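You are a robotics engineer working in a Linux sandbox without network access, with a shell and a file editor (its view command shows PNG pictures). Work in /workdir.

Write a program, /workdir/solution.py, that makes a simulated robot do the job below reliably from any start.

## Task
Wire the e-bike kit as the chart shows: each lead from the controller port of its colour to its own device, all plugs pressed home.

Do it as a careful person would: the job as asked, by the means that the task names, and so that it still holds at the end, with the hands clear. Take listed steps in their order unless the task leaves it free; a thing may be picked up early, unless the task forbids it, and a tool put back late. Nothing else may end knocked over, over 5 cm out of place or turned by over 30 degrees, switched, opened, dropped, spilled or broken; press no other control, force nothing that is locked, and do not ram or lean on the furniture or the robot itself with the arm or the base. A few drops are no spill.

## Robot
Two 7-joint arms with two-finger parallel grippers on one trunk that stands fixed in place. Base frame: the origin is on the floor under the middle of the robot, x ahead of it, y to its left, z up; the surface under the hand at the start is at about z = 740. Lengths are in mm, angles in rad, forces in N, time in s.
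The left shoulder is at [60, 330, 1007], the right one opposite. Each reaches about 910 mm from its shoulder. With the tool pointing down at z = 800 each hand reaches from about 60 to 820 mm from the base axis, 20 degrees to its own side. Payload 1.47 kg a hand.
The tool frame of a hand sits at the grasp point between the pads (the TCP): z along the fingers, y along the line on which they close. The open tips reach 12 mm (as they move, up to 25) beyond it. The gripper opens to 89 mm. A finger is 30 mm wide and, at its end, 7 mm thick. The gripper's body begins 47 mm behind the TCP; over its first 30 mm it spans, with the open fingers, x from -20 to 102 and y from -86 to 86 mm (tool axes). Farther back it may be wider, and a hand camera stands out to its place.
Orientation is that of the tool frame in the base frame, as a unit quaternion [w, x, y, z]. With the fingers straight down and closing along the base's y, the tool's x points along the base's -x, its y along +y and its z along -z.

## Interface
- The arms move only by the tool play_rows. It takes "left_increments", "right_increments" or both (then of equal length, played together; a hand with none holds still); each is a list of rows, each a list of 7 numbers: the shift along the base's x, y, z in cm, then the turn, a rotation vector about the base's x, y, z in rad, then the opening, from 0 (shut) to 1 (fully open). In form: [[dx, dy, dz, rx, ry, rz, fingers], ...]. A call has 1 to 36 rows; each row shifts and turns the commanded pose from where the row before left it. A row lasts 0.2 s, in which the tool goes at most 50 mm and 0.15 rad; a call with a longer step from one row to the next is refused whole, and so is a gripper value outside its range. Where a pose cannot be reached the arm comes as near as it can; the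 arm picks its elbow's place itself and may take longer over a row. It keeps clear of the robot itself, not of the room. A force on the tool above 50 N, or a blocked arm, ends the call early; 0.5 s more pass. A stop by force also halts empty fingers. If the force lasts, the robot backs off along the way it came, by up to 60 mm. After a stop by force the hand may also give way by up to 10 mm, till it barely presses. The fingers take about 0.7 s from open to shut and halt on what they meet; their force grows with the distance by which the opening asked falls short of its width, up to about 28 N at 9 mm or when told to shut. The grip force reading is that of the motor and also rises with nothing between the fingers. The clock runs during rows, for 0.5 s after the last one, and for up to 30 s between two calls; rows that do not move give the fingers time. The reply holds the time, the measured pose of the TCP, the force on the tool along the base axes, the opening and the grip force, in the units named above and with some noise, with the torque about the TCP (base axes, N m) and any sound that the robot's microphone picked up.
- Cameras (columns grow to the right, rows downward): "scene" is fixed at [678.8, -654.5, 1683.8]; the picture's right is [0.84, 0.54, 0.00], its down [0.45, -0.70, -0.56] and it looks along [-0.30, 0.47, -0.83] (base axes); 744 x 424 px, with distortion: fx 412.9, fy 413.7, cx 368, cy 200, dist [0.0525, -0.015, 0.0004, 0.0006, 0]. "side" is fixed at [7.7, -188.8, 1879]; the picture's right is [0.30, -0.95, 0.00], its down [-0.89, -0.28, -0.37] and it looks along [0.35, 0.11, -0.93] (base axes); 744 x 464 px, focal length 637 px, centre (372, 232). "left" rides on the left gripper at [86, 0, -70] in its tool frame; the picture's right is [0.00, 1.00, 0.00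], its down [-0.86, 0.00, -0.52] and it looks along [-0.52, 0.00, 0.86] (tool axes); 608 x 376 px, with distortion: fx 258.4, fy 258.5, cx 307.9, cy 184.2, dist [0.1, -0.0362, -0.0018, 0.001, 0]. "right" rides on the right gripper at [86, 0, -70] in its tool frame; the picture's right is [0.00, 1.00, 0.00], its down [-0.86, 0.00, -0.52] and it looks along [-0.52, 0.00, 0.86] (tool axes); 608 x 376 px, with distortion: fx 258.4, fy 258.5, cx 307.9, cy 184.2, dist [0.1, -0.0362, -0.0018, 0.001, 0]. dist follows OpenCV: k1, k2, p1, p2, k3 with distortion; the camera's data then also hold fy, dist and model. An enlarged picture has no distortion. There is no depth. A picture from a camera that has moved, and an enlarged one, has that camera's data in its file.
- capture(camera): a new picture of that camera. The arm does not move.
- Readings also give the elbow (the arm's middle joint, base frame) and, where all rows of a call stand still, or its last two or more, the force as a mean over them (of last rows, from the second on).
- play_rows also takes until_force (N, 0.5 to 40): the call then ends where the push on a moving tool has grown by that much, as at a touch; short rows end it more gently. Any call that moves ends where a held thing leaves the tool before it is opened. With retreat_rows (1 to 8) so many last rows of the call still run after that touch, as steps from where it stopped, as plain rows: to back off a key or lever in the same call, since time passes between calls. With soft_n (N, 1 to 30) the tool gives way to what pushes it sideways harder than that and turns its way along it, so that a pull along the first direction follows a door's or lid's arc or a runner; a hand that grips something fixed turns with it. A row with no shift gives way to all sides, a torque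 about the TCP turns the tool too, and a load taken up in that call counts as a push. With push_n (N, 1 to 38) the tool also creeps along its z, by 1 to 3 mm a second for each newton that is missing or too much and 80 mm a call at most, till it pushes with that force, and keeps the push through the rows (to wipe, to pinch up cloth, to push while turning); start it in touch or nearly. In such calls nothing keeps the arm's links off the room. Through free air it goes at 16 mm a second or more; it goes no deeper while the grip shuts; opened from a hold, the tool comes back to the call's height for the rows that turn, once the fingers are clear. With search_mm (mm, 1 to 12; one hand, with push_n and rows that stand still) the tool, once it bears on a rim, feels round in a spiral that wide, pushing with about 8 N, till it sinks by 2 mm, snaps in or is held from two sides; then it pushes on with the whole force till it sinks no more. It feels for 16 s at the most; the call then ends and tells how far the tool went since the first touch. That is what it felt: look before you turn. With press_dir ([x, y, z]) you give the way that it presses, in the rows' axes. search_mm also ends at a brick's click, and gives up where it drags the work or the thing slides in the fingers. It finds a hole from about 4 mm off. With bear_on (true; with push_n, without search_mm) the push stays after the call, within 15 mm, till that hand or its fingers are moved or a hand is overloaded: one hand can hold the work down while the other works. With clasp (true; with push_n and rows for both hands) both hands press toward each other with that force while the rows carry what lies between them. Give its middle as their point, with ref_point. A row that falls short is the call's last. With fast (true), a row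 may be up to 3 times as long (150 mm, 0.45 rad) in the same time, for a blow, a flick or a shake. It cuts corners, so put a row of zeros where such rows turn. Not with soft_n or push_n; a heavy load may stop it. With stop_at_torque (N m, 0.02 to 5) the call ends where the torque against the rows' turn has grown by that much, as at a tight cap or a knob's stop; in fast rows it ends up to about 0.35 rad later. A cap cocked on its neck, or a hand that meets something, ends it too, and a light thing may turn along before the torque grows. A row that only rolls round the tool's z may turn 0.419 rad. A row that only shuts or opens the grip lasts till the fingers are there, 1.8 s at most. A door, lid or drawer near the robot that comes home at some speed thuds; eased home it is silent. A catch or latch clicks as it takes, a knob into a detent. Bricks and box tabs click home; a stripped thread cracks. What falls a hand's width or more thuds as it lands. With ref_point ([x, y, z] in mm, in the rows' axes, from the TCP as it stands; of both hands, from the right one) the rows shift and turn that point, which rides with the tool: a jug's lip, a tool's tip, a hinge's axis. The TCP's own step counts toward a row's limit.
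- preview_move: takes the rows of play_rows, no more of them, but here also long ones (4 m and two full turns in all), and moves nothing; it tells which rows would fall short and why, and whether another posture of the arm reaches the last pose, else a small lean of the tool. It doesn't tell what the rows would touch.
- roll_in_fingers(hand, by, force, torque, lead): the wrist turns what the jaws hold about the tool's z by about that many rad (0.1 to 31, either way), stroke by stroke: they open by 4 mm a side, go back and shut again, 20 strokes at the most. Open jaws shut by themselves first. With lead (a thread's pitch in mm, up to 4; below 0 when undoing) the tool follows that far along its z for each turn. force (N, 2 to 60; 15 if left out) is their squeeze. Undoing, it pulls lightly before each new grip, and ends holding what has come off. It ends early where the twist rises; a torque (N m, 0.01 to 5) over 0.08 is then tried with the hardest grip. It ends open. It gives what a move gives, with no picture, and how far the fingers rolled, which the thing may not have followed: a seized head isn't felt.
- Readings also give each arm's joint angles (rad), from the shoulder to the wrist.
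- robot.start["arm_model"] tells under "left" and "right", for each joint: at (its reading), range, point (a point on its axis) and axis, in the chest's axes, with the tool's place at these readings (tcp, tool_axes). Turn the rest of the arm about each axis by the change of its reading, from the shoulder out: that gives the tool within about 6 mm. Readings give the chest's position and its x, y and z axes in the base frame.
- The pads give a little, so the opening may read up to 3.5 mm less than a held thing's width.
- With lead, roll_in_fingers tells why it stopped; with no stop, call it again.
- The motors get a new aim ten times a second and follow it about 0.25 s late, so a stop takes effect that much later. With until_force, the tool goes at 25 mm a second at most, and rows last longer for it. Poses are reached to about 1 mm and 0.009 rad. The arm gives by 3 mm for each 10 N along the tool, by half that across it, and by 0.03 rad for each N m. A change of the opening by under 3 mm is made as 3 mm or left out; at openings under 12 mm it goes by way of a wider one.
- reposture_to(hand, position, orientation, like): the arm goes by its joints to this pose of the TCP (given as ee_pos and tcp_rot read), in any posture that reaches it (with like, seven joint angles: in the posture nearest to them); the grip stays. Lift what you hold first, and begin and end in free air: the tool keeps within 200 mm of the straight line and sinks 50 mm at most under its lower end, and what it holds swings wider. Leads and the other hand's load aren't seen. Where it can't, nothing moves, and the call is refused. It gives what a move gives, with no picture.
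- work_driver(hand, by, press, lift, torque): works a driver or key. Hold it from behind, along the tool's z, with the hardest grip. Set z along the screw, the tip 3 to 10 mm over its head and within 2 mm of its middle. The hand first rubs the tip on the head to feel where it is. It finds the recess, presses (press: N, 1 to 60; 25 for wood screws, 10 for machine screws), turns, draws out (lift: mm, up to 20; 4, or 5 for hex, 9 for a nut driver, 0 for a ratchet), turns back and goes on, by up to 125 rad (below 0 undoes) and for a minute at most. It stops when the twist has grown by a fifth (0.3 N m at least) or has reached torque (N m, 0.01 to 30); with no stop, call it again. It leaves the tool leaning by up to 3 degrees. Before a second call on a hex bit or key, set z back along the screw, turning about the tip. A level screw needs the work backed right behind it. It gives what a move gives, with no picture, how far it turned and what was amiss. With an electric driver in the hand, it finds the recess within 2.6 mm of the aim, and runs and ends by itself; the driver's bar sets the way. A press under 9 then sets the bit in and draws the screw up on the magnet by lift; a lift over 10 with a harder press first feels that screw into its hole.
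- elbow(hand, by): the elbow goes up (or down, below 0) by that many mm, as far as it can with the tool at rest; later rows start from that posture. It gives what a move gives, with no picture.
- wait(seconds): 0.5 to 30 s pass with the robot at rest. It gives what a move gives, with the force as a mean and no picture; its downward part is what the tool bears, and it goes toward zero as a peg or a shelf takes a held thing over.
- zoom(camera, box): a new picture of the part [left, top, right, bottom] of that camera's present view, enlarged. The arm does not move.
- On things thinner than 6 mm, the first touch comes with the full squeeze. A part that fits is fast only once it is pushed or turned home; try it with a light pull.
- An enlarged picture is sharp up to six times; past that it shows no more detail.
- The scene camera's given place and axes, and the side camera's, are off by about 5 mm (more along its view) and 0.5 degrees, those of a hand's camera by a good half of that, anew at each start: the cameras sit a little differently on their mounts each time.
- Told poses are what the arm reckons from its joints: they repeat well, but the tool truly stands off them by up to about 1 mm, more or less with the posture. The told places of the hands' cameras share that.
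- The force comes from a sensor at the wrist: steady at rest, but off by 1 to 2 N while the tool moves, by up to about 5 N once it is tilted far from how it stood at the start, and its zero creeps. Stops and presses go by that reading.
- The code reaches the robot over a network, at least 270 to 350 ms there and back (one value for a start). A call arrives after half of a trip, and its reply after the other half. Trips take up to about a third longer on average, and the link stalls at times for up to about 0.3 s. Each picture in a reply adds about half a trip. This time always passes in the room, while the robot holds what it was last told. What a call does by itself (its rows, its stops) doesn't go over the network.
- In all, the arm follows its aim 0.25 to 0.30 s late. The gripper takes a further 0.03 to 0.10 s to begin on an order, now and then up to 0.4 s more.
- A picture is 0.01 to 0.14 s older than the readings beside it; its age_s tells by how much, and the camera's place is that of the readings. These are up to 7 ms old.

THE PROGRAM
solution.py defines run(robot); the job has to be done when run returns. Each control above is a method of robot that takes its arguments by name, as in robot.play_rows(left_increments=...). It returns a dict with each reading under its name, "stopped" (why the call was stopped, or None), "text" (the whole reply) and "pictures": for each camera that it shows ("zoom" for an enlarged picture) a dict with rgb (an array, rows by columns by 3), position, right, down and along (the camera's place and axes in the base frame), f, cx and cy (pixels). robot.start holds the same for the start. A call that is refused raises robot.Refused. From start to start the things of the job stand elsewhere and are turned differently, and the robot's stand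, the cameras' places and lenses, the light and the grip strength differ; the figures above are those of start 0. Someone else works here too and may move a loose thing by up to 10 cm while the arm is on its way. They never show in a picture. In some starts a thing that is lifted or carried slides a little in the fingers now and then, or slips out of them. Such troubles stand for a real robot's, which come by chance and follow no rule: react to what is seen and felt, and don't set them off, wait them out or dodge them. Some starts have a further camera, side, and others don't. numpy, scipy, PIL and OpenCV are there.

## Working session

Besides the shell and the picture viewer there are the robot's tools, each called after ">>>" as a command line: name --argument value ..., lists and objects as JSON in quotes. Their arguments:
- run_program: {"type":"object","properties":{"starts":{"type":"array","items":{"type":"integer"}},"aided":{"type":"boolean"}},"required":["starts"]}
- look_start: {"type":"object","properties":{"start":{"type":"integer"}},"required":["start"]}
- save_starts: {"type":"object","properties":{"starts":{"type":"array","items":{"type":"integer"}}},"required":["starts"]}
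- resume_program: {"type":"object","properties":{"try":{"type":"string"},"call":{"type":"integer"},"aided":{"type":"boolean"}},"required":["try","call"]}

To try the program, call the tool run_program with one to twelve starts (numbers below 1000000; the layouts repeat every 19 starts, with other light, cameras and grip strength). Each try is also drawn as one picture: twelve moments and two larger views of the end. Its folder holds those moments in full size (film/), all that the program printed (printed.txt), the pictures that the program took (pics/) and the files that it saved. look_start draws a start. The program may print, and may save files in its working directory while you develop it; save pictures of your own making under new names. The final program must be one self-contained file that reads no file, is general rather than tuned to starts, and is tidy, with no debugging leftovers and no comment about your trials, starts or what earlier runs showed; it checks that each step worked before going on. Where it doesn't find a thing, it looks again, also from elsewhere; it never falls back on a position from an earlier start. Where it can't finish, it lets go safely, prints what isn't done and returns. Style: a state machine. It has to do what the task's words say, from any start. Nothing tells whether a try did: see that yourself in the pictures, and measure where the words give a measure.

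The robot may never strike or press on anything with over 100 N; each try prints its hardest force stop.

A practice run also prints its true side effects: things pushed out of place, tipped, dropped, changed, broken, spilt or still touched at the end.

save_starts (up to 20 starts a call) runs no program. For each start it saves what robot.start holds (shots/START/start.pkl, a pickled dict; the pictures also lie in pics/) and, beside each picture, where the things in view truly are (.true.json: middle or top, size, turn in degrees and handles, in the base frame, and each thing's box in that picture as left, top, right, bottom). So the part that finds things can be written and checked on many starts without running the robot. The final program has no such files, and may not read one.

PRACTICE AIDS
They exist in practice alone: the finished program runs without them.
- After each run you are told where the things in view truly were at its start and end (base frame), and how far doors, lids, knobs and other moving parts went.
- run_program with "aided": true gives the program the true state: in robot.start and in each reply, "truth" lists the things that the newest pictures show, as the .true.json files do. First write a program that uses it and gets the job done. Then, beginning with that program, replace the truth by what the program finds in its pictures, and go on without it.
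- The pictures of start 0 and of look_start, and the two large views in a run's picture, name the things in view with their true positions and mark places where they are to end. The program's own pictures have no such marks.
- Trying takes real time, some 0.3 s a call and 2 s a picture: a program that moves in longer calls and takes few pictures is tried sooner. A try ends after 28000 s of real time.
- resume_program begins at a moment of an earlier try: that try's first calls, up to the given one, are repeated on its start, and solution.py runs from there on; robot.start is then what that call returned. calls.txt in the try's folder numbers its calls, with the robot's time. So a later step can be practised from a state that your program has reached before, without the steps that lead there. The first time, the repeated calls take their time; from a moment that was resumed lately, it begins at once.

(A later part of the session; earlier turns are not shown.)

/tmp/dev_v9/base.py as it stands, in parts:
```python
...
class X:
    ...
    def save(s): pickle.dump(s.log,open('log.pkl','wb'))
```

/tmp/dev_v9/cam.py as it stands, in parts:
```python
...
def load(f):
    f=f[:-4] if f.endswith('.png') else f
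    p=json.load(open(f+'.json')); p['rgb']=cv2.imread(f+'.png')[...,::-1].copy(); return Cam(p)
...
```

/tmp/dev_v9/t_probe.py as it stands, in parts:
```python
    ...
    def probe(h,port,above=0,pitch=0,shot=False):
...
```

```bash
cd /workdir; grep -n "CHANGED\|TROUBLE" runs/036*/trace.txt | cut -c1-200; python3 dev/gaps.py 036; cat dev/gaps.py; cat dev/t_trace.py
```

```text
runs/036_start5703/trace.txt:242:   SEEN green dp -10.9 d [-5.2  0.  -2.5] CHANGED pitch -0.19 offset (0.0, 0.0)
runs/036_start5703/trace.txt:423:   TROUBLE take -> LET_GO 
runs/036_start5704/trace.txt:246:   SEEN yellow dp 0.0 d [4.8 0.  1.1] CHANGED pitch 0.00 offset (0.0, 0.0)
runs/036_start5713/trace.txt:414:   SEEN yellow dp 0.0 d [-4.9  0.  -1.2] CHANGED pitch 0.00 offset (0.0, 0.0)
runs/036_start5713/trace.txt:542:   TROUBLE aim -> LET_GO (58,90,7.0)/92/0.76C (58,90,7.0)/-88/0.84C
runs/036_start5713/trace.txt:558:   TROUBLE aim -> LET_GO (58,89,7.0)/92/0.76C (58,90,7.0)/-88/0.83C
runs/036_start5714/trace.txt:811:   TROUBLE choose -> DRAW_OUT 
runs/036_start5717/trace.txt:276:   SEEN green dp -6.6 d [-0.3  0.  -1.2] CHANGED pitch -0.11 offset (0.0, 0.0)
runs/036_start5718/trace.txt:192:   TROUBLE inspect -> DRAW_OUT 
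runs/036_start5718/trace.txt:370:   TROUBLE choose -> DRAW_OUT 
runs/036_start5718/trace.txt:490:   TROUBLE aim -> LET_GO (5,136,7.0)/84/0.57 (5,136,7.0)/-92/0.72 (24,138,7.0)/90/0.38 (21,138,7.0)/-86/0.56
runs/036_start5718/trace.txt:506:   TROUBLE aim -> LET_GO (5,136,7.0)/84/0.58 (5,136,7.0)/-92/0.71 (25,138,7.0)/90/0.39 (21,138,7.0)/-86/0.59
runs/036_start5718/trace.txt:564:   SEEN yellow dp -3.7 d [ 2.3  0.  -2. ] CHANGED pitch -0.06 offset (0.0, 0.0)
runs/036_start5718/trace.txt:685:   SEEN green dp -29.2 d [ 2.8  0.  -4.6] CHANGED pitch -0.45 offset (0.0, 0.0)
runs/036_start7607/trace.txt:481:   SEEN purple dp 2.3 d [ 2.4  0.  -2.9] CHANGED pitch 0.04 offset (0.0, 0.0)
import pickle,sys,glob,numpy as np
from PIL import Image,ImageDraw
fs=[f for a in sys.argv[1:] for f in sorted(glob.glob('/workdir/runs/%s*/probe.pkl'%a))]
W,H=130,64
im=Image.new('RGB',(W*14,H*len(fs))); D=ImageDraw.Draw(im)
for r,f in enumerate(fs):
    z=[x for x in pickle.load(open(f,'rb')) if x[1]]
    for i,(tag,p,d,h,pic) in enumerate(z[:14]):
        a=Image.fromarray(pic['rgb']); w,hh=a.size
        im.paste(a.crop((w//2-130,hh//2-170,w//2+130,hh//2-42)).resize((W,H),Image.LANCZOS),(W*i,H*r))
    D.text((2,H*r+H-12),f.split('/')[-2],fill=(0,255,255))
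im.save('/tmp/m.png')
# ---- development tracing only
import pickle as _pk, traceback as _tb
CAP=2800
_LOG=open('trace.txt','w'); _SNAP=[]
def _log(*a): print(*a,file=_LOG,flush=True)
np.set_printoptions(precision=1,suppress=True,linewidth=200)
def _loc(j,p): return '(%.0f,%.0f,%.1f)'%tuple(j.board.local(p)) if j.board else str(p)
class _Proxy:
    def __init__(s,r): s._r=r; s.start=r.start; s.Refused=r.Refused; s.n=0; s.job=None
    def __getattr__(s,k):
        f=getattr(s._r,k)
        def g(**kw):
            s.n+=1; r=f(**kw)
            if r.get('clock',0)>CAP: raise RuntimeError('sim time cap')
            if k=='play_rows':
                h='left' if 'left_increments' in kw else 'right'; rows=kw[h+'_increments']
                _log('     #%d t%.0f %s n%d uf=%s -> %s F%s w%.1f j7 %.2f %s %s'%(s.n,r['clock'],h[0],len(rows),kw.get('until_force'),_loc(s.job,np.array(r[h+'_ee_pos'])),r[h+'_contact_force'],r[h+'_grip_width'],r[h+'_joint angles'][6],'HEARD %s'%r['heard'] if r.get('heard') else '',('STOP '+r['stopped'][:70]) if r['stopped'] else '')+(' SHORT '+r['text'].split('as far as the arm can')[1][:90].split('\n')[0] if 'as far as the arm can' in r['text'] else ''))
            elif k=='preview_move':
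                if 'every row' not in r['text']: _log('     #%d preview'%s.n,r['text'][:200].replace('\n',' '))
            elif k=='reposture_to': h=kw['hand']; _log('     #%d REPOSTURE t%.0f'%(s.n,r['clock']),h,r[h+'_joint angles'],r[h+'_elbow'],r['stopped'])
            else: _log('     #%d %s %s'%(s.n,k,kw.get('camera')),r[kw['camera']+'_joint angles'][:3] if 'camera' in kw and kw['camera']+'_joint angles' in r else '')
            return r
        return g
def _wrap(name):
    f=getattr(Job,name)
    def g(j):
        n0=j.arms.robot.n; _FITS.clear(); _log('== %s #%d'%(name.upper(),n0)); r=f(j); P=j.planner
        if name=='survey' and P: _log('   boards',P.boards,j.arms.mount)
        if name=='look' and r is State.CHOOSE:
            _log('   loose',' '.join('%s%s/%.0f/%.2f%s'%(p.colour[0],_loc(j,p.place)[:-5]+')',np.degrees(p.yaw),p.likeness,'C'*bool(p.covered)) for ps in P.loose.values() for p in ps))
            _SNAP.append(dict(n=j.arms.robot.n,views=[(m.view.picture,np.concatenate([m.view.mount]),m.us[0],m.us[-1]) for m in P.overview.maps],seated=set(P.seated),loose=[(p.colour,p.place,p.yaw,p.likeness,p.covered) for ps in P.loose.values() for p in ps],failures=list(P.failures),setbacks=dict(P.setbacks),close=[]))
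        if name in('choose','aim') and r in(State.AIM,State.TAKE):
            G=j.grasp; _log('   GRASP %s %s port=%s cable=%.0f spot=%s yaw=%.0f open=%.0f roll=%.2f pitch=%.2f lane=%.0f like=%.2f%s'%(G.hand,G.plug.colour,G.port,G.on_cable,_loc(j,G.spot),np.degrees(G.yaw),G.opening,G.roll,G.pitch,G.lane,G.plug.likeness,' FWD'*(G.behind<0)+' BESIDE'*bool(G.beside_cable)))
            if name=='choose': _SNAP[-1]['spot']=G.spot
        if name=='take' and r is not State.LET_GO: _log('   held',j.hold.place)
        if name=='inspect': _log('   INSPECTED ->',r.name,len(P.seated),' '.join('%s:%.1f/%.2f'%(p.colour[0],j.board.local(p.place)[1]-14,p.likeness) for p in _FITS[-14:]))
        if name=='line_up': _log('   SEEN %s dp %.1f d %s %s offset %s'%(j.grasp.plug.colour,np.degrees(_SEEN[-1][0].pitch-_SEEN[-1][1].pitch),_SEEN[-1][0].place-_SEEN[-1][1].place,'same' if j.hold is _SEEN[-1][1] else 'CHANGED pitch %.2f'%j.hold.pitch,j.offset))
        if name=='push': _log('   PUSHED',r.name,'calls',j.arms.robot.n-n0,'grip',j.arms.reply[j.grasp.hand+'_grasp_force'])
        if (name,r.name) in (('aim','LET_GO'),('take','LET_GO'),('carry','LET_GO'),('carry','LAY_DOWN'),('push','LAY_DOWN'),('line_up','LAY_DOWN'),('line_up','LET_GO'),('push','LET_GO_'),('push','LINE_UP'),('inspect','DRAW_OUT'),('choose','DRAW_OUT'),('draw_out','LET_GO'),('choose','LOOK'),('choose','INSPECT')): _log('   TROUBLE',name,'->',r.name,' '.join('%s/%.0f/%.2f%s'%(_loc(j,p.place),np.degrees(p.yaw),p.likeness,'C'*bool(p.covered)) for p in _FITS[:4]) if name=='aim' else '')
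        return r
    setattr(Job,name,g)
for _s in State:
    if _s is not State.END: _wrap(_s.name.lower())
_FITS=[]; _fp=TableMap.fit_plug
def _fit(s,*a):
    p=_fp(s,*a); _FITS.append(p); return p
TableMap.fit_plug=_fit
_SEEN=[]; _sh=see_hold
def see_hold(v,g):
    r=_sh(v,g); _SEEN.append((r,g)); return r
_lk=Arms.look
def _look(s,hand,box=None):
    v=_lk(s,hand,box)
    if box==CLOSE_LOOK_BOX and _SNAP: _SNAP[-1]['close'].append((hand,{k:(cv2.imencode('.png',x)[1] if k=='rgb' else x) for k,x in v.picture.items()},v.mount))
    return v
Arms.look=_look
_vi=View.__init__
def _vinit(s,picture,mount=(0.,)*6): _vi(s,picture,mount); s.mount=np.array(mount)
View.__init__=_vinit

import pickle
def _pics(j,out,tag,d=5.0):
    for middle in (290.,0.,-290.):
        pose=j.lookout(middle,235.,0.15).shifted((14.-d)*heading(j.board.yaw))
        v=j.view_from(pose)
        hand=min(HANDS,key=lambda h:np.linalg.norm(j.arms.pose(h).place-pose.place))
        for p in PORTS:
            if abs(PORTS[p]-middle)<145:
                c=v.project(j.board.point(PORTS[p],12.,PORT_HEIGHT))
                out.append((tag,p,d,hand,_lk(j.arms,hand,[int(c[0]-51),int(c[1]-31),int(c[0]+51),int(c[1]+32)]).picture))
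def run(robot):
    p=_Proxy(robot); j=Job(p); p.job=j
    try: j.run(); out=[]; _pics(j,out,'end'); _pk.dump(out,open('probe.pkl','wb'))
    except Exception: _log(_tb.format_exc()); print(_tb.format_exc()[-600:])
    for s in _SNAP:
        s['views']=[({k:(cv2.imencode('.png',v)[1] if k=='rgb' else v) for k,v in p.items()},m,a,b) for p,m,a,b in s['views']]
    if j.planner: _pk.dump(dict(snaps=_SNAP,board=(j.board.x,j.board.y,j.board.yaw),boards={h:(b.x,b.y,b.yaw) for h,b in j.planner.boards.items()},mount=j.arms.mount),open('snap.pkl','wb'))
```

View /workdir/runs/036_start5718/film.png

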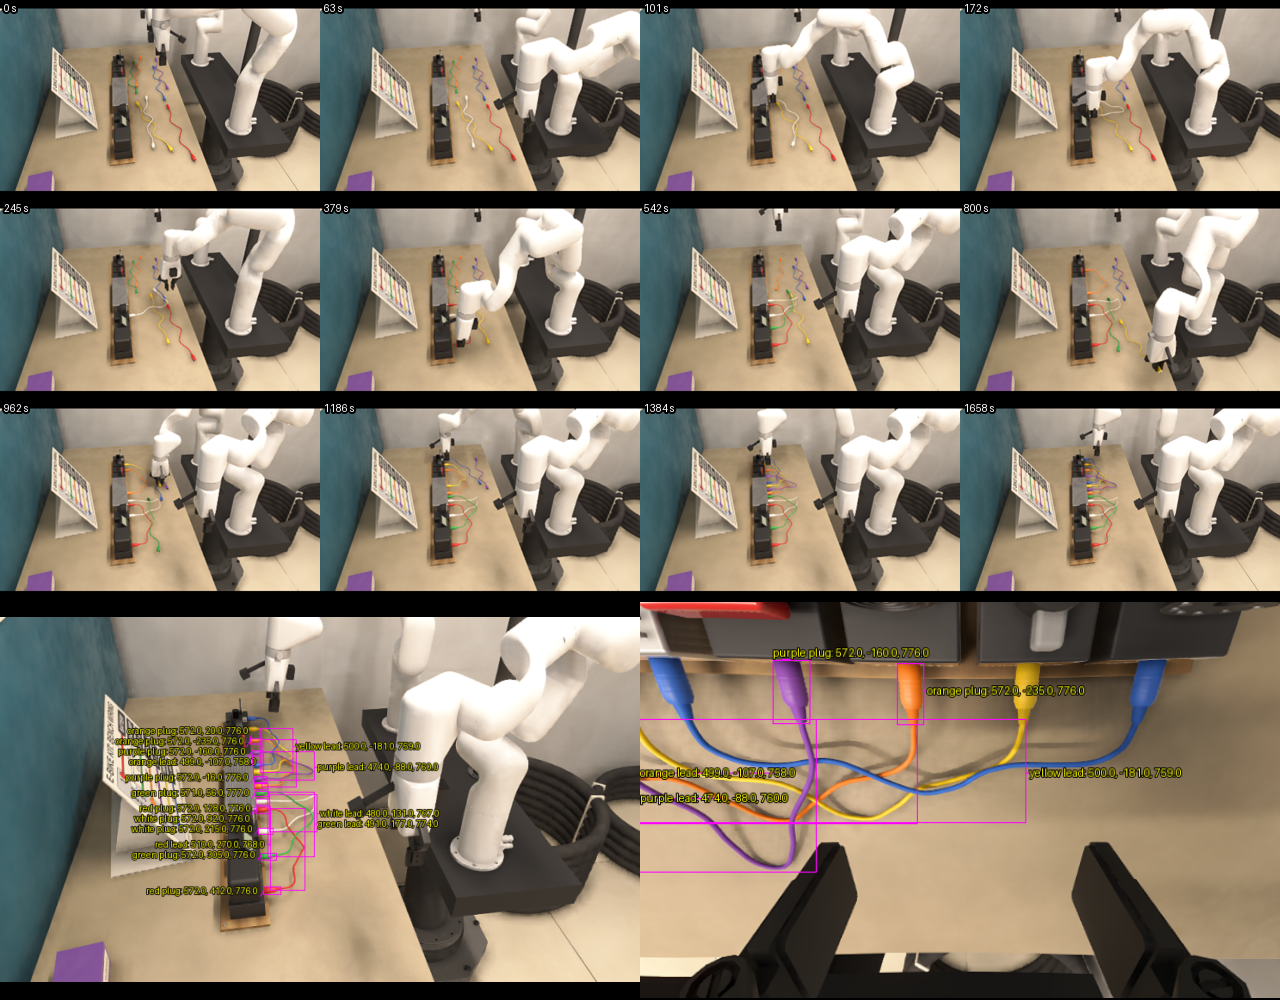

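View /tmp/m.png

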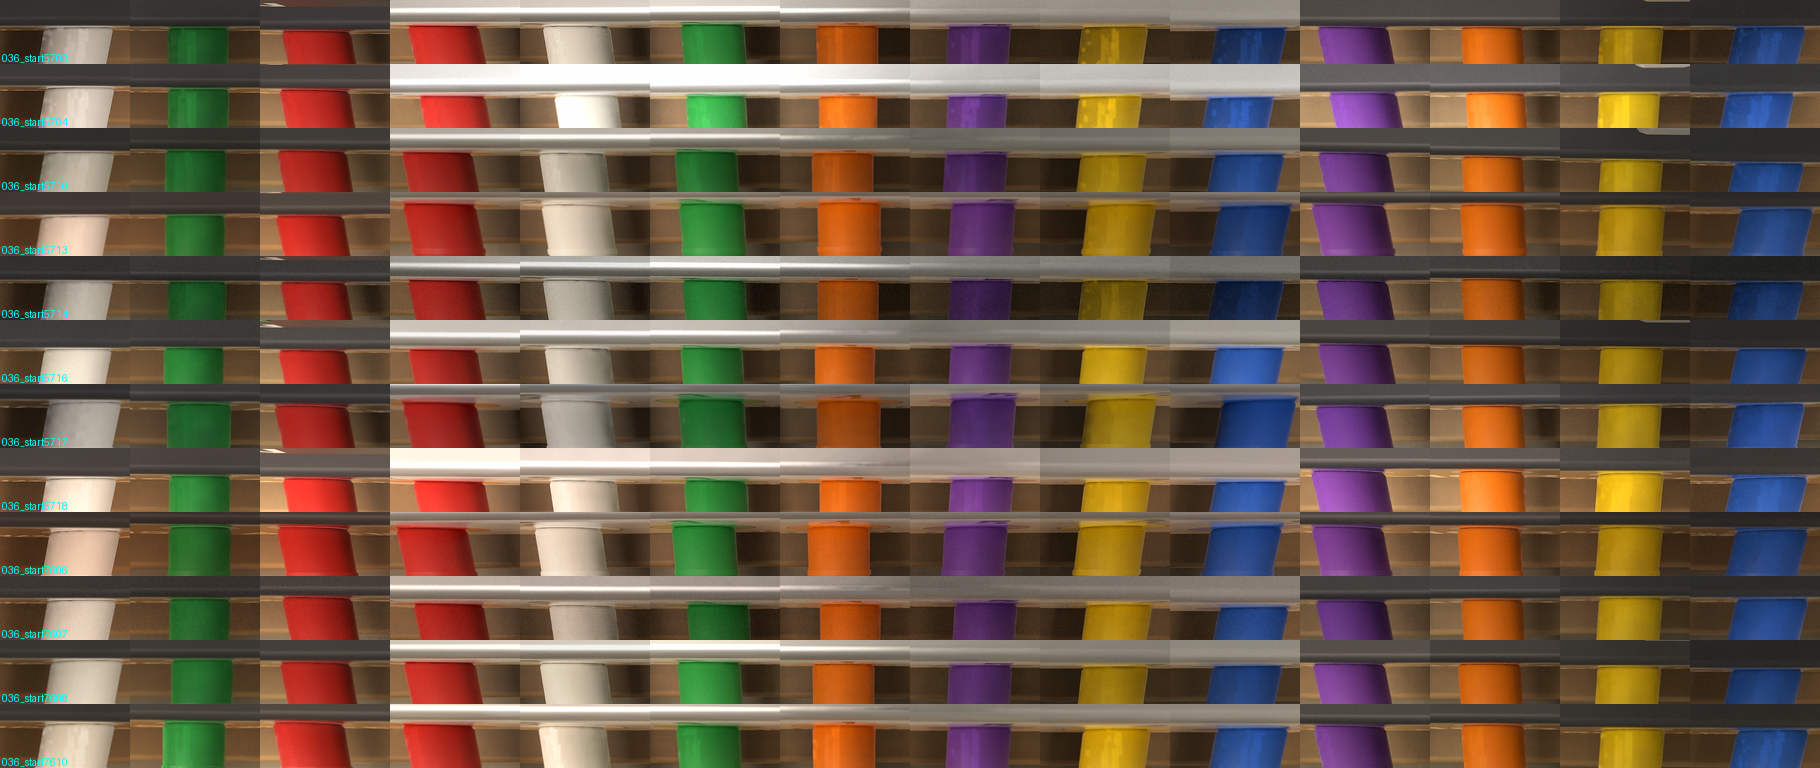

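```bash
cd /workdir && grep -n "GRASP\|TROUBLE\|SEEN\|INSPECTED\|HEARD" runs/036_start5718/trace.txt | cut -c1-190 | head -120
```

```text
28:   GRASP left white port=white cable=0 spot=(24,108,7.0) yaw=-94 open=26 roll=0.00 pitch=0.00 lane=140 like=0.92
32:   GRASP left white port=white cable=0 spot=(29,106,7.0) yaw=-93 open=26 roll=0.00 pitch=0.00 lane=140 like=0.93
46:   SEEN white dp -0.9 d [ 3.1  0.  -0.2] same offset (0.0, 0.0)
57:     #43 t106 l n1 uf=None -> (72,23,55.8) F[-12.4, 0.6, -1.6] w14.4 j7 0.05 HEARD snap 
73:   GRASP left white port=headlamp cable=0 spot=(366,100,7.0) yaw=72 open=26 roll=0.00 pitch=-0.08 lane=85 like=0.85
77:   GRASP left white port=headlamp cable=0 spot=(363,98,7.0) yaw=70 open=26 roll=0.00 pitch=-0.08 lane=85 like=0.95
91:   SEEN white dp 0.3 d [2.3 0.  0.1] same offset (0.0, 0.0)
102:     #75 t171 l n1 uf=None -> (194,24,55.9) F[-8.5, -0.5, -3.6] w14.0 j7 -0.07 HEARD snap 
118:   GRASP left yellow port=None cable=40 spot=(108,66,2.0) yaw=-75 open=20 roll=0.00 pitch=0.00 lane=85 like=0.93
122:   GRASP left yellow port=None cable=40 spot=(107,66,2.0) yaw=-75 open=20 roll=0.00 pitch=0.00 lane=85 like=0.93
139:     #101 t226 l n13 uf=None -> (273,104,317.9) F[0.1, -0.3, 0.0] w88.4 j7 0.41 HEARD pop 
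148:   GRASP left red port=red cable=0 spot=(121,215,7.0) yaw=-84 open=21 roll=0.00 pitch=0.00 lane=140 like=0.98
152:   GRASP left red port=red cable=0 spot=(123,214,7.0) yaw=-83 open=21 roll=0.00 pitch=0.00 lane=140 like=0.98
166:   SEEN red dp -0.3 d [1.3 0.  0.2] same offset (0.0, 0.0)
178:     #130 t283 l n1 uf=None -> (108,21,55.7) F[-9.2, -0.1, -4.3] w14.4 j7 0.36 HEARD snap 
191:   INSPECTED -> DRAW_OUT 2 w:1.4/0.97 r:0.3/0.97 w:-13.8/0.30
192:   TROUBLE inspect -> DRAW_OUT 
197:     #142 t305 l n6 uf=None -> (107,37,54.7) F[0.2, 0.0, -0.3] w14.4 j7 0.43 HEARD pop 
202:   SEEN red dp -0.6 d [0.5 0.  0.5] same offset (0.0, 0.0)
214:     #156 t326 l n1 uf=None -> (108,21,56.1) F[-9.4, -0.3, -2.1] w14.4 j7 0.40 HEARD snap 
231:   GRASP left red port=battery cable=0 spot=(358,243,7.0) yaw=109 open=26 roll=0.00 pitch=-0.16 lane=85 like=0.97
235:   GRASP left red port=battery cable=0 spot=(358,241,7.0) yaw=107 open=26 roll=0.00 pitch=-0.16 lane=85 like=0.99
249:   SEEN red dp -0.3 d [1.1 0.  0.9] same offset (0.0, 0.0)
260:     #189 t390 l n1 uf=None -> (392,26,57.8) F[-9.2, -0.1, -2.9] w14.4 j7 -0.15 HEARD snap 
277:   GRASP left white port=white cable=0 spot=(-47,123,7.0) yaw=-139 open=26 roll=0.00 pitch=0.00 lane=85 like=0.96
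281:   GRASP left white port=white cable=0 spot=(-44,119,7.0) yaw=-140 open=26 roll=0.00 pitch=0.00 lane=85 like=0.95
295:   SEEN white dp -0.6 d [2.5 0.  0.2] same offset (0.0, 0.0)
307:     #223 t455 l n1 uf=None -> (72,23,55.5) F[-11.2, -0.7, -3.3] w14.4 j7 0.37 HEARD snap 
323:   GRASP left green port=display cable=0 spot=(-55,54,7.0) yaw=90 open=21 roll=-0.08 pitch=0.00 lane=100 like=0.97
327:   GRASP left green port=display cable=0 spot=(-59,55,7.0) yaw=89 open=21 roll=-0.08 pitch=0.00 lane=100 like=0.99
341:   SEEN green dp -0.6 d [1.4 0.  0.2] same offset (0.0, 0.0)
353:     #256 t530 l n1 uf=None -> (284,22,56.8) F[-11.1, 1.0, -1.7] w14.4 j7 0.04 HEARD snap 
370:   TROUBLE choose -> DRAW_OUT 
375:     #271 t561 l n6 uf=None -> (285,36,55.3) F[0.0, 0.4, -0.5] w14.4 j7 0.07 HEARD pop 
391:   GRASP left orange port=orange cable=0 spot=(-88,60,7.0) yaw=66 open=21 roll=-0.08 pitch=0.00 lane=140 like=0.89
395:   GRASP left orange port=orange cable=0 spot=(-87,60,7.0) yaw=69 open=21 roll=-0.08 pitch=0.00 lane=140 like=0.97
409:   SEEN orange dp 0.0 d [ 2.   0.  -0.3] same offset (0.0, 0.0)
421:     #305 t640 l n1 uf=None -> (0,23,57.0) F[-9.8, -0.3, -2.6] w14.4 j7 0.76 HEARD snap 
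439:   GRASP right orange port=horn cable=0 spot=(-289,151,7.0) yaw=-86 open=26 roll=0.00 pitch=0.00 lane=85 like=0.90
443:   GRASP right orange port=horn cable=0 spot=(-288,152,7.0) yaw=-84 open=26 roll=0.00 pitch=0.00 lane=85 like=0.94
457:   SEEN orange dp 0.6 d [ 1.4  0.  -0.8] same offset (0.0, 0.0)
469:     #340 t705 r n1 uf=None -> (-255,20,55.9) F[-8.7, 0.3, -3.2] w14.4 j7 -0.08 HEARD snap 
486:   GRASP right yellow port=throttle cable=0 spot=(11,138,7.0) yaw=-81 open=21 roll=0.00 pitch=0.00 lane=140 like=0.95
490:   TROUBLE aim -> LET_GO (5,136,7.0)/84/0.57 (5,136,7.0)/-92/0.72 (24,138,7.0)/90/0.38 (21,138,7.0)/-86/0.56
502:   GRASP right yellow port=throttle cable=0 spot=(11,138,7.0) yaw=-82 open=21 roll=0.00 pitch=0.00 lane=140 like=0.96
506:   TROUBLE aim -> LET_GO (5,136,7.0)/84/0.58 (5,136,7.0)/-92/0.71 (25,138,7.0)/90/0.39 (21,138,7.0)/-86/0.59
519:   GRASP left yellow port=None cable=0 spot=(357,165,7.0) yaw=88 open=26 roll=0.00 pitch=0.00 lane=85 like=0.96
523:   GRASP left yellow port=None cable=0 spot=(358,164,7.0) yaw=89 open=26 roll=0.00 pitch=0.00 lane=85 like=0.97
546:   GRASP right yellow port=throttle cable=0 spot=(235,157,7.0) yaw=-74 open=26 roll=0.00 pitch=0.00 lane=100 like=0.95
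550:   GRASP right yellow port=throttle cable=0 spot=(238,156,7.0) yaw=-74 open=26 roll=0.00 pitch=0.00 lane=100 like=0.97
564:   SEEN yellow dp -3.7 d [ 2.3  0.  -2. ] CHANGED pitch -0.06 offset (0.0, 0.0)
577:     #415 t882 r n1 uf=None -> (-330,23,54.2) F[-8.7, -1.5, -2.8] w14.0 j7 -0.27 HEARD snap 
594:   GRASP right yellow port=yellow cable=0 spot=(-55,209,7.0) yaw=99 open=26 roll=0.00 pitch=0.00 lane=85 like=0.94
598:   GRASP right yellow port=yellow cable=0 spot=(-56,210,7.0) yaw=98 open=26 roll=0.00 pitch=0.00 lane=85 like=0.94
621:   GRASP right yellow port=yellow cable=0 spot=(-103,200,7.0) yaw=89 open=21 roll=0.00 pitch=0.00 lane=85 like=0.93
625:   GRASP right yellow port=yellow cable=0 spot=(-106,200,7.0) yaw=89 open=21 roll=0.00 pitch=0.00 lane=85 like=0.96 BESIDE
639:   SEEN yellow dp -0.6 d [ 1.4  0.  -0.8] same offset (0.0, 0.0)
651:     #468 t992 r n1 uf=None -> (-72,21,59.1) F[-9.5, -0.1, -2.6] w14.4 j7 0.21 HEARD snap 
667:   GRASP left green port=green cable=0 spot=(53,118,7.0) yaw=-81 open=21 roll=0.00 pitch=0.00 lane=220 like=0.97
671:   GRASP left green port=green cable=0 spot=(47,118,7.0) yaw=-83 open=21 roll=0.00 pitch=0.00 lane=220 like=0.98
685:   SEEN green dp -29.2 d [ 2.8  0.  -4.6] CHANGED pitch -0.45 offset (0.0, 0.0)
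701:     #505 t1062 l n1 uf=None -> (36,29,46.2) F[-22.2, 0.3, -2.0] w14.0 j7 1.28 HEARD snap 
716:   GRASP left green port=display cable=0 spot=(314,160,7.0) yaw=61 open=26 roll=0.00 pitch=0.00 lane=85 like=0.95
720:   GRASP left green port=display cable=0 spot=(313,159,7.0) yaw=61 open=26 roll=0.00 pitch=0.00 lane=85 like=0.98
734:   SEEN green dp 0.0 d [1.6 0.  0.5] same offset (0.0, 0.0)
746:     #537 t1121 l n1 uf=None -> (285,22,55.4) F[-10.9, 0.3, -3.3] w14.4 j7 0.09 HEARD snap 
761:   GRASP right blue port=pedal sensor cable=0 spot=(-314,197,7.0) yaw=-83 open=26 roll=0.00 pitch=0.00 lane=140 like=0.98
765:   GRASP right blue port=pedal sensor cable=0 spot=(-314,196,7.0) yaw=-82 open=26 roll=0.00 pitch=0.00 lane=140 like=0.98 BESIDE
779:   SEEN blue dp 0.0 d [ 2.   0.  -0.2] same offset (0.0, 0.0)
791:     #569 t1181 r n1 uf=None -> (-405,22,59.3) F[-10.4, 0.5, -2.4] w14.4 j7 -0.46 HEARD snap 
808:   GRASP right blue port=blue cable=0 spot=(-126,203,7.0) yaw=102 open=26 roll=0.00 pitch=0.00 lane=85 like=0.97
812:   GRASP right blue port=blue cable=0 spot=(-129,203,7.0) yaw=100 open=26 roll=0.00 pitch=0.00 lane=85 like=0.99
826:   SEEN blue dp 0.0 d [ 0.3  0.  -0.7] same offset (0.0, 0.0)
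840:     #605 t1247 r n1 uf=None -> (-108,20,55.8) F[-12.0, 0.7, -2.9] w14.4 j7 0.86 HEARD snap 
856:   GRASP right purple port=purple cable=0 spot=(-71,239,7.0) yaw=94 open=26 roll=0.00 pitch=0.00 lane=140 like=0.95
860:   GRASP right purple port=purple cable=0 spot=(-73,239,7.0) yaw=92 open=26 roll=0.00 pitch=0.00 lane=140 like=0.99
874:   SEEN purple dp 0.0 d [ 1.1  0.  -1. ] same offset (0.0, 0.0)
885:     #637 t1308 r n1 uf=None -> (-35,21,56.2) F[-8.9, 0.5, -2.6] w14.4 j7 0.03 HEARD snap 
903:   GRASP right purple port=tail lamp cable=0 spot=(-299,227,7.0) yaw=-108 open=26 roll=0.00 pitch=0.00 lane=85 like=0.96
907:   GRASP right purple port=tail lamp cable=0 spot=(-298,226,7.0) yaw=-107 open=26 roll=0.00 pitch=0.00 lane=85 like=0.98
921:   SEEN purple dp 0.6 d [ 1.7  0.  -0.5] same offset (0.0, 0.0)
933:     #672 t1378 r n1 uf=None -> (-180,21,55.6) F[-10.0, 1.2, -2.6] w14.4 j7 0.53 HEARD snap 
1130:   INSPECTED -> FINISH 14 g:-0.0/0.98 w:0.7/0.97 r:-0.0/0.97 g:0.3/0.98 p:0.2/0.99 w:-0.4/0.73 b:0.3/0.98 o:0.8/0.97 y:0.9/0.92 r:0.2/0.97 y:0.2/0.93 b:0.0/0.98 p:-1.2/0.97 o:-0.2/0.78
```

```bash
cd /workdir && sed -n 116,147p runs/036_start5718/trace.txt | cut -c1-200; sed -n 665,712p runs/036_start5718/trace.txt | cut -c1-200; grep -n "PRESS_AGAIN" -A14 runs/036_start5718/trace.txt | grep -A8 "(36,\|(35," | cut -c1-160 | head -30
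python3 - <<'E'
import pickle
from PIL import Image
z=[x for x in pickle.load(open('runs/036_start5718/probe.pkl','rb')) if x[1] in('green','white','orange')]
ims=[Image.fromarray(x[4]['rgb']) for x in z]
w,h=ims[0].size
im=Image.new('RGB',(w*len(ims),h))
for i,a in enumerate(ims): im.paste(a,(w*i,0))
im.save('/tmp/m.png'); print(im.size,[x[1] for x in z])
E
```

```text
== CHOOSE #84
     #85 t191 r n9 uf=None -> (-561,255,259.8) F[0.5, 0.1, 0.1] w88.8 j7 0.07  
   GRASP left yellow port=None cable=40 spot=(108,66,2.0) yaw=-75 open=20 roll=0.00 pitch=0.00 lane=85 like=0.93
== AIM #86
     #87 t195 l n12 uf=None -> (107,66,150.7) F[-0.1, 0.1, 0.0] w20.4 j7 -0.56  
     #88 zoom left 
   GRASP left yellow port=None cable=40 spot=(107,66,2.0) yaw=-75 open=20 roll=0.00 pitch=0.00 lane=85 like=0.93
== TAKE #88
     #89 t196 l n1 uf=None -> (108,66,149.5) F[0.0, 0.2, -0.5] w20.4 j7 -0.55  
     #90 t202 l n3 uf=6.0 -> (107,66,44.3) F[0.2, 0.2, -0.2] w20.4 j7 -0.41  
     #91 t203 l n4 uf=3.0 -> (108,67,31.8) F[0.0, 0.2, -0.3] w20.4 j7 -0.38  
     #92 t206 l n11 uf=3.0 -> (108,66,25.1) F[-0.1, 0.4, 0.3] w20.4 j7 -0.37  STOP stopped in row 10 (left hand): the force on the tool changed by as muc
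     #93 t207 l n1 uf=None -> (108,66,26.1) F[0.0, 0.0, -0.1] w20.4 j7 -0.37  
     #94 t208 l n1 uf=None -> (108,66,26.0) F[0.1, 0.0, -0.1] w3.2 j7 -0.37  
   held [40.8 -0.  19.1]
== LAY_DOWN #94
     #96 t216 l n4 uf=5.0 -> (48,138,65.0) F[3.5, 1.7, -0.9] w3.2 j7 -0.43  
     #97 t218 l n10 uf=4.0 -> (47,139,27.6) F[2.4, 1.5, 0.0] w3.2 j7 -0.37  
== LET_GO #97
     #98 t220 l n1 uf=None -> (48,139,27.8) F[2.3, 1.5, 0.6] w22.4 j7 -0.37  
     #99 t221 l n3 uf=None -> (54,135,144.3) F[14.2, 5.2, -12.1] w21.6 j7 -0.56  
== LOOK #99
     #100 t223 l n1 uf=None -> (54,134,149.6) F[15.9, 5.6, -13.9] w21.6 j7 -0.56  
     #101 t226 l n13 uf=None -> (273,104,317.9) F[0.1, -0.3, 0.0] w88.4 j7 0.41 HEARD pop 
     #102 REPOSTURE t229 left [0.096, -0.236, -0.009, 2.04, -0.002, 1.286, 0.07] [43.0, 332.2, 1304.0] None
     #103 capture left 
     #104 t232 l n8 uf=None -> (520,255,260.8) F[-0.1, -0.2, -0.1] w88.4 j7 -0.47  
     #105 t235 r n9 uf=None -> (-280,98,312.4) F[0.4, 0.4, -0.1] w88.8 j7 0.43  
     #106 capture right 
   loose r(115,214)/-84/0.98 r(473,256)/99/0.97 g(-411,65)/-93/0.99 g(-49,54)/89/0.97 o(-471,120)/-102/0.95 o(-122,60)/79/0.86 p(-427,227)/-90/0.98 p(-71,242)/92/0.97 y(364,165)/88/0.96 y(4,136)/-83/0
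== CHOOSE #106
     #107 t240 r n9 uf=None -> (-560,257,259.4) F[0.5, 0.0, -0.1] w88.8 j7 0.07  
   loose g(402,117)/77/0.97 g(47,117)/-81/0.97 p(-427,226)/-90/0.99 p(-71,242)/92/0.98 b(-319,197)/-83/0.98 b(37,190)/85/0.98
== CHOOSE #478
   GRASP left green port=green cable=0 spot=(53,118,7.0) yaw=-81 open=21 roll=0.00 pitch=0.00 lane=220 like=0.97
== AIM #479
     #480 t1013 l n13 uf=None -> (52,118,149.9) F[0.2, -0.1, -0.5] w21.2 j7 -0.77  
     #481 zoom left 
   GRASP left green port=green cable=0 spot=(47,118,7.0) yaw=-83 open=21 roll=0.00 pitch=0.00 lane=220 like=0.98
== TAKE #481
     #482 t1015 l n1 uf=None -> (47,118,149.8) F[0.2, 0.0, -0.3] w21.2 j7 -0.79  
     #483 t1020 l n3 uf=6.0 -> (47,118,43.7) F[0.1, -0.2, -0.4] w21.2 j7 -0.66  
     #484 t1022 l n4 uf=3.0 -> (47,118,31.7) F[0.1, -0.4, -0.3] w21.2 j7 -0.64  
     #485 t1024 l n11 uf=3.0 -> (46,117,25.3) F[0.1, -0.1, -0.4] w21.2 j7 -0.62  STOP stopped in row 9 (left hand): the force on the tool changed by as much
     #486 t1025 l n1 uf=None -> (47,117,26.6) F[0.2, 0.1, -0.7] w21.2 j7 -0.63  
     #487 t1027 l n1 uf=None -> (47,117,26.4) F[0.1, -0.2, -0.4] w14.0 j7 -0.63  
   held [ 5.9 -0.  19.4]
== CARRY #487
     #488 t1040 l n19 uf=6.0 -> (36,92,81.3) F[0.0, -0.2, -0.4] w14.0 j7 0.70  
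== LINE_UP #488
     #489 zoom left 
     #490 t1045 l n5 uf=6.0 -> (35,46,47.2) F[0.3, -0.2, -0.6] w14.0 j7 1.40  
   SEEN green dp -29.2 d [ 2.8  0.  -4.6] CHANGED pitch -0.45 offset (0.0, 0.0)
== PUSH #490
     #491 t1046 l n1 uf=8.0 -> (35,46,47.2) F[0.1, -0.1, -0.4] w14.0 j7 1.40  
     #492 t1047 l n1 uf=None -> (35,42,47.1) F[0.1, -0.2, -0.6] w14.0 j7 1.39  
     #493 t1048 l n1 uf=None -> (35,40,47.1) F[-0.3, -0.1, -0.5] w14.0 j7 1.38  
     #494 t1049 l n1 uf=None -> (36,38,46.2) F[-1.1, 0.5, -1.5] w14.0 j7 1.37  
     #495 t1050 l n1 uf=None -> (36,37,46.0) F[-3.2, 1.1, -0.7] w14.0 j7 1.37  
     #496 t1052 l n1 uf=None -> (36,36,46.1) F[-4.9, 1.5, -1.0] w14.0 j7 1.36  
     #497 t1053 l n1 uf=None -> (36,35,46.2) F[-7.4, 1.5, -0.2] w14.0 j7 1.35  
     #498 t1054 l n1 uf=None -> (36,34,46.4) F[-8.4, 1.4, -0.8] w14.0 j7 1.34  
     #499 t1055 l n1 uf=None -> (36,34,46.4) F[-12.5, 2.0, 0.3] w14.0 j7 1.34  
     #500 t1056 l n1 uf=None -> (36,34,46.5) F[-14.3, 1.5, 0.1] w14.0 j7 1.33  
     #501 t1057 l n1 uf=None -> (36,33,46.4) F[-17.8, 2.8, 1.3] w14.0 j7 1.32  
     #502 t1058 l n1 uf=None -> (36,33,46.5) F[-19.5, 2.2, 0.5] w14.0 j7 1.31  
     #503 t1060 l n1 uf=None -> (36,33,46.6) F[-22.5, 2.0, 0.7] w14.0 j7 1.30  
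     #504 t1061 l n1 uf=None -> (36,31,46.4) F[-22.1, 1.0, 0.5] w14.0 j7 1.28  
     #505 t1062 l n1 uf=None -> (36,29,46.2) F[-22.2, 0.3, -2.0] w14.0 j7 1.28 HEARD snap 
     #506 t1063 l n1 uf=None -> (36,29,45.5) F[-2.5, 1.2, -1.5] w14.0 j7 1.35  
   PUSHED LET_GO calls 16 grip 28.0
== LET_GO #506
     #507 t1064 l n1 uf=None -> (36,28,46.4) F[0.2, -0.1, -0.2] w21.6 j7 1.34  
     #508 t1066 l n3 uf=None -> (36,28,149.5) F[0.3, 0.0, -0.3] w21.6 j7 1.03  
== LOOK #508
     #509 t1069 l n8 uf=None -> (279,98,312.4) F[-0.2, -0.2, -0.6] w88.8 j7 0.07  
     #510 capture left 
     #511 t1072 l n8 uf=None -> (521,254,259.6) F[-0.1, 0.1, -0.3] w88.8 j7 -0.46  
     #512 t1075 r n9 uf=None -> (-281,98,312.6) F[0.1, 0.0, -0.2] w88.8 j7 0.34  
     #513 capture right 
1046-     #757 t1523 l n2 uf=None -> (36,21,149.9) F[0.6, 0.1, -0.3] w21.6 j7 0.59  
1047-     #758 t1528 l n3 uf=6.0 -> (36,21,55.0) F[0.3, 0.0, -0.6] w21.6 j7 0.62  
1048-     #759 t1529 l n1 uf=None -> (36,21,55.2) F[0.4, 0.2, -0.2] w14.0 j7 0.62  
1049-     #760 t1531 l n1 uf=None -> (36,21,55.3) F[-8.4, 2.2, 3.2] w14.0 j7 0.62  
1050-     #761 t1532 l n1 uf=None -> (36,20,55.4) F[-9.6, 2.6, 2.3] w14.0 j7 0.62  
1051-     #762 t1533 l n1 uf=None -> (36,20,55.5) F[-12.7, 2.3, 2.2] w14.0 j7 0.62  
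1052-     #763 t1534 l n1 uf=None -> (36,20,55.5) F[-15.6, 2.2, 2.2] w14.0 j7 0.61  
1053-     #764 t1535 l n1 uf=None -> (36,21,55.1) F[-2.0, 0.3, 0.0] w14.0 j7 0.62  
1054-== LET_GO #764
1055-     #765 t1536 l n1 uf=None -> (36,20,55.4) F[0.4, 0.0, -0.5] w22.0 j7 0.62  
1056-     #766 t1538 l n3 uf=None -> (36,20,150.0) F[0.1, 0.5, -0.2] w22.0 j7 0.59  
1057-== LOOK #766
1058:== PRESS_AGAIN #766
1059-     #767 t1539 l n2 uf=None -> (72,21,150.7) F[0.7, 0.0, -0.5] w22.0 j7 0.52  
1060-     #768 t1544 l n3 uf=6.0 -> (71,22,54.2) F[0.6, 0.0, -0.7] w22.0 j7 0.56  
1061-     #769 t1545 l n1 uf=None -> (71,22,54.1) F[-0.4, 1.3, -0.3] w14.4 j7 0.56  
1062-     #770 t1546 l n1 uf=None -> (71,21,54.4) F[-8.6, 4.2, 3.5] w14.4 j7 0.55  
1063-     #771 t1548 l n1 uf=None -> (72,21,54.6) F[-10.9, 3.2, 2.2] w14.4 j7 0.55  
1064-     #772 t1549 l n1 uf=None -> (72,21,54.7) F[-13.6, 3.0, 2.2] w14.4 j7 0.55  
(1824, 378) ['white', 'green', 'orange']
```

View /tmp/m.png

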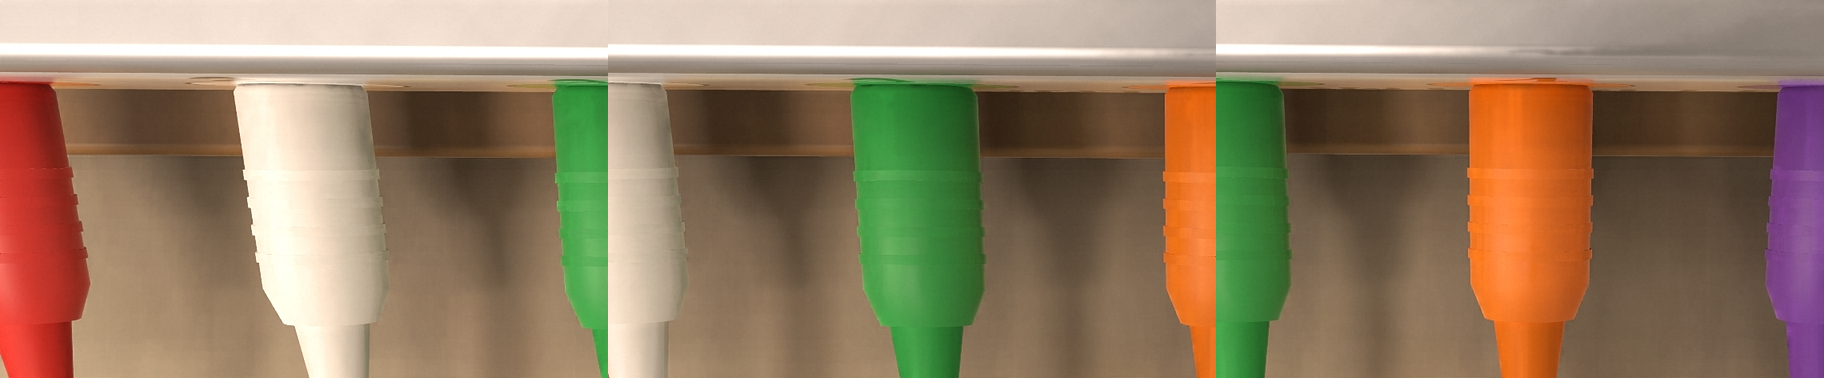

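```bash
cd /workdir && python3 - <<'E'
import glob,re,numpy as np
n=0
for f in sorted(glob.glob('runs/02[0-9]*/trace.txt')+glob.glob('runs/03*/trace.txt')):
    st=None
    for l in open(f):
        if l.startswith('=='): st=l.split()[1]
        m=re.search(r'F\[(.*?)\]',l)
        if m and st in('LET_GO','LOOK','CHOOSE','AIM','FINISH','INSPECT','LAY_DOWN','CARRY'):
            F=np.array(eval('['+m.group(1)+']')); n+=st=='LET_GO'
            if np.linalg.norm(F)>4.5 or 'pop' in l: print(f.split('/')[1],st,l.strip()[:130])
print(n)
E
cat dev/p2_arms.py; cat dev/probe.sh
```

```text
020_start33 LET_GO #203 t427 r n1 uf=None -> (-327,215,38.8) F[-0.7, -0.8, 4.7] w22.5 j7 -0.83
023_start107 LAY_DOWN #224 t512 r n16 uf=4.0 -> (-44,166,34.9) F[6.1, -3.8, 13.6] w12.0 j7 -0.90  STOP stopped in row 16 (right hand): the force on the 
023_start113 LET_GO #125 t265 l n3 uf=None -> (54,134,144.7) F[15.2, 5.4, -12.3] w21.6 j7 -0.90
023_start113 LOOK #126 t266 l n1 uf=None -> (54,135,150.4) F[13.4, 5.0, -11.3] w21.6 j7 -0.90
036_start5713 LET_GO #318 t656 r n1 uf=None -> (-73,14,57.4) F[-3.1, -4.0, 0.0] w25.6 j7 0.51
036_start5718 LET_GO #99 t221 l n3 uf=None -> (54,135,144.3) F[14.2, 5.2, -12.1] w21.6 j7 -0.56
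036_start5718 LOOK #100 t223 l n1 uf=None -> (54,134,149.6) F[15.9, 5.6, -13.9] w21.6 j7 -0.56
036_start5718 LOOK #101 t226 l n13 uf=None -> (273,104,317.9) F[0.1, -0.3, 0.0] w88.4 j7 0.41 HEARD pop
3885


# ---------------------------------------------------------------- moving
@dataclass(frozen=True)
class Pose:
    """A TCP place, the hand's yaw (not wrapped), and a rotation vector that leans the hand off the vertical."""
    place: np.ndarray
    yaw: float
    lean: np.ndarray = field(default_factory=lambda: np.zeros(3))

    def axes(self):
        return turn(self.lean) @ tool_axes(self.yaw)

    def shifted(self, by):
        return Pose(self.place + by, self.yaw, self.lean)

    def at_height(self, z):
        return self.shifted((z - self.place[2]) * UP)

    def towards(self, other, share):
        return Pose(self.place + share * (other.place - self.place), self.yaw + share * (other.yaw - self.yaw),
                    self.lean + share * (other.lean - self.lean))


def arm_strain(out, up, twist):
    """0 for a wrist so far out and up from the shoulder and so twisted that the arm is at ease; 1 at its limit."""
    stretched, cramped = (np.hypot(out - WRIST_OFFSET, up) - 520.0) / 118.0, (280.0 - out) / 88.0
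    return np.maximum(np.maximum(stretched, cramped), np.maximum(abs(twist) - 2.1, 0.0) / 0.7)


class Arms:
    """Both arms: their latest readings, moves through poses, the grippers and the hand cameras."""

    def __init__(self, robot):
        self.robot = robot
        self.reply = robot.start
        self.sounds = []
        self.opening = {hand: WIDE_OPEN for hand in HANDS}
        self.mount = {hand: np.zeros(6) for hand in HANDS}
        model, chest = robot.start["arm_model"], np.array(robot.start["chest position"], float)
        self.shoulder = {hand: chest + model[hand]["point"][0] for hand in HANDS}
        self.foot_sense = {hand: np.sign(model[hand]["axis"][0][2]) for hand in HANDS}
        self.wrist_sense = {hand: np.sign(model[hand]["axis"][6][2]) for hand in HANDS}

    def bearing(self, hand, place):
        """The yaw at which the wrist is in the middle of its range."""
        offset = place - self.shoulder[hand]
        return np.arctan2(offset[1], offset[0])

    def fitted(self, hand, pose):
        """The same pose, with its yaw counted from the middle of the wrist's range."""
        middle = self.bearing(hand, pose.place)
        return Pose(pose.place, middle + wrap(pose.yaw - middle), pose.lean)

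    def pose(self, hand):
        w, x, y, z = self.reply[f"{hand}_tcp_rot"]
        axes, place = Rotation.from_quat([x, y, z, w]).as_matrix(), np.array(self.reply[f"{hand}_ee_pos"], float)
        across = np.cross(-UP, axes[:, 2])
        lean = across / np.sinc(np.arccos(np.clip(-axes[2, 2], -1.0, 1.0)) / np.pi)
        ahead = turn(-lean) @ axes[:, 0]
        rough = self.bearing(hand, place) + self.wrist_sense[hand] * self.reply[f"{hand}_joint angles"][6]
        return Pose(place, rough + wrap(np.arctan2(ahead[1], ahead[0]) - rough), lean)

    def width(self, hand):
        return float(self.reply[f"{hand}_grip_width"])

    def force(self, hand):
        return np.array(self.reply[f"{hand}_contact_force"], float)

    def strain(self, hand, pose):
        wrist = pose.place - WRIST_BEHIND_TCP * pose.axes()[:, 2] - self.shoulder[hand]
        return arm_strain(np.hypot(wrist[0], wrist[1]), wrist[2], wrap(pose.yaw - self.bearing(hand, pose.place)))

    def route(self, hand, poses):
        """The poses, with a detour wherever the straight way would pass too near the arm's own foot."""
        way = [self.pose(hand)]
        for goal in poses:
            start, leg = (way[-1].place - self.shoulder[hand])[:2], (goal.place - way[-1].place)[:2]
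            share = -start @ leg / max(leg @ leg, 1.0)
            nearest = start + share * leg
            if 0.05 < share < 0.95 and np.linalg.norm(nearest) < 240.0:
                push = nearest * (270.0 / max(np.linalg.norm(nearest), 1.0) - 1.0)
                way.append(way[-1].towards(goal, share).shifted(np.append(push, 0.0)))
            way.append(goal)
        return way[1:]

    def rows(self, hand, poses, step=45.0, swing=0.13):
        rows, last = [], self.pose(hand)
        for goal in self.route(hand, poses):
            angle = abs(goal.yaw - last.yaw) + np.linalg.norm(goal.lean - last.lean)
            count = int(np.ceil(max(np.linalg.norm(goal.place - last.place) / step, angle / swing, 1.0)))
            way = [last.towards(goal, k / count) for k in range(count + 1)]
            for a, b in zip(way, way[1:]):
                rotation = Rotation.from_matrix(b.axes() @ a.axes().T).as_rotvec()
                rows.append([*(b.place - a.place) / 10.0, *rotation, self.opening[hand] / WIDE_OPEN])
            last = goal
        return [[float(v) for v in row] for row in rows]

    def play(self, hand, rows, **limits):
        """Plays any number of rows; False if the robot stopped early."""
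        for begin in range(0, len(rows), MOST_ROWS):
            self.reply = self.robot.play_rows(**{f"{hand}_increments": rows[begin:begin + MOST_ROWS]}, **limits)
            if self.reply.get("heard"):
                self.sounds.append(str(self.reply["heard"]))
            if self.reply["stopped"]:
                return False
        return True

    def move(self, hand, *poses, step=45.0, **limits):
        """Moves through the poses; False if the robot stopped early or the hand is not at the last one."""
        went = self.play(hand, self.rows(hand, poses, step), **limits)
        return went and self.miss(hand, poses[-1]) < 12.0

    def nudge(self, hand, by):
        """Shifts the hand's aim, whether or not something holds the hand back; False if the arm did not take it."""
        went = self.play(hand, [[float(v) for v in by / 10.0] + [0.0] * 3 + [self.opening[hand] / WIDE_OPEN]])
        return went and "out of reach" not in self.reply["text"]

    def miss(self, hand, pose):
        """How far the hand is off a pose, a turn counted as it shows at the tip of a held plug."""
        now = self.pose(hand)
        angle = Rotation.from_matrix(now.axes() @ pose.axes().T).magnitude()
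        return np.linalg.norm(now.place - pose.place) + 35.0 * angle

    def reaches(self, hand, poses):
        rows = self.rows(hand, poses, step=1000.0, swing=1.2)
        try:
            return "every row is in reach" in self.robot.preview_move(**{f"{hand}_increments": rows})["text"]
        except self.robot.Refused:
            return False

    def grip(self, hand, opening):
        self.opening[hand] = opening
        self.play(hand, [[0.0] * 6 + [opening / WIDE_OPEN]])
        return self.width(hand)

    def travel(self, hand, pose, opening):
        """Takes an empty hand to a pose at a safe height, going straight up first."""
        here, goal = self.pose(hand), self.fitted(hand, pose)
        if here.place[2] < SAFE_Z - 5.0 and not self.move(hand, here.at_height(SAFE_Z)):
            return False
        self.opening[hand] = opening
        return self.move(hand, goal, goal)

    def unwind(self, hand):
        """Brings the elbow back on top if it has crept round, as it does over many moves; needs room about the hand."""
        joints, pose = self.reply[f"{hand}_joint angles"], self.pose(hand)
        bearing = self.bearing(hand, pose.place)
        if abs((self.reply[f"{hand}_elbow"] - self.shoulder[hand]) @ heading(bearing + np.pi / 2)) > 110.0:
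            like = [self.foot_sense[hand] * bearing, 0.0, 0.0, joints[3], 0.0, joints[5],
                    self.wrist_sense[hand] * (pose.yaw - bearing)]
            with suppress(self.robot.Refused):
                self.reply = self.robot.reposture_to(hand=hand, position=self.reply[f"{hand}_ee_pos"],
                                                     orientation=self.reply[f"{hand}_tcp_rot"],
                                                     like=[float(angle) for angle in like])

    def look(self, hand, box=None):
        if box is None:
            return View(self.robot.capture(camera=hand)["pictures"][hand], self.mount[hand])
        return View(self.robot.zoom(camera=hand, box=box)["pictures"]["zoom"], self.mount[hand])
#!/bin/bash
# probe.sh RUN tail.py : build solution.py with SNAP of that run
python3 - "$1" "$2" <<'P'
import pickle,sys
s=pickle.load(open('/workdir/runs/%s/snap.pkl'%sys.argv[1],'rb'))
S=dict(board=tuple(map(float,s['board'])),boards={h:tuple(map(float,b)) for h,b in s['boards'].items()},mount={h:[float(x) for x in m] for h,m in s['mount'].items()})
open('/tmp/tail.py','w').write('SNAP=%r\n'%S+open(sys.argv[2]).read())
P
python3 /workdir/dev/build.py /tmp/tail.py
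```

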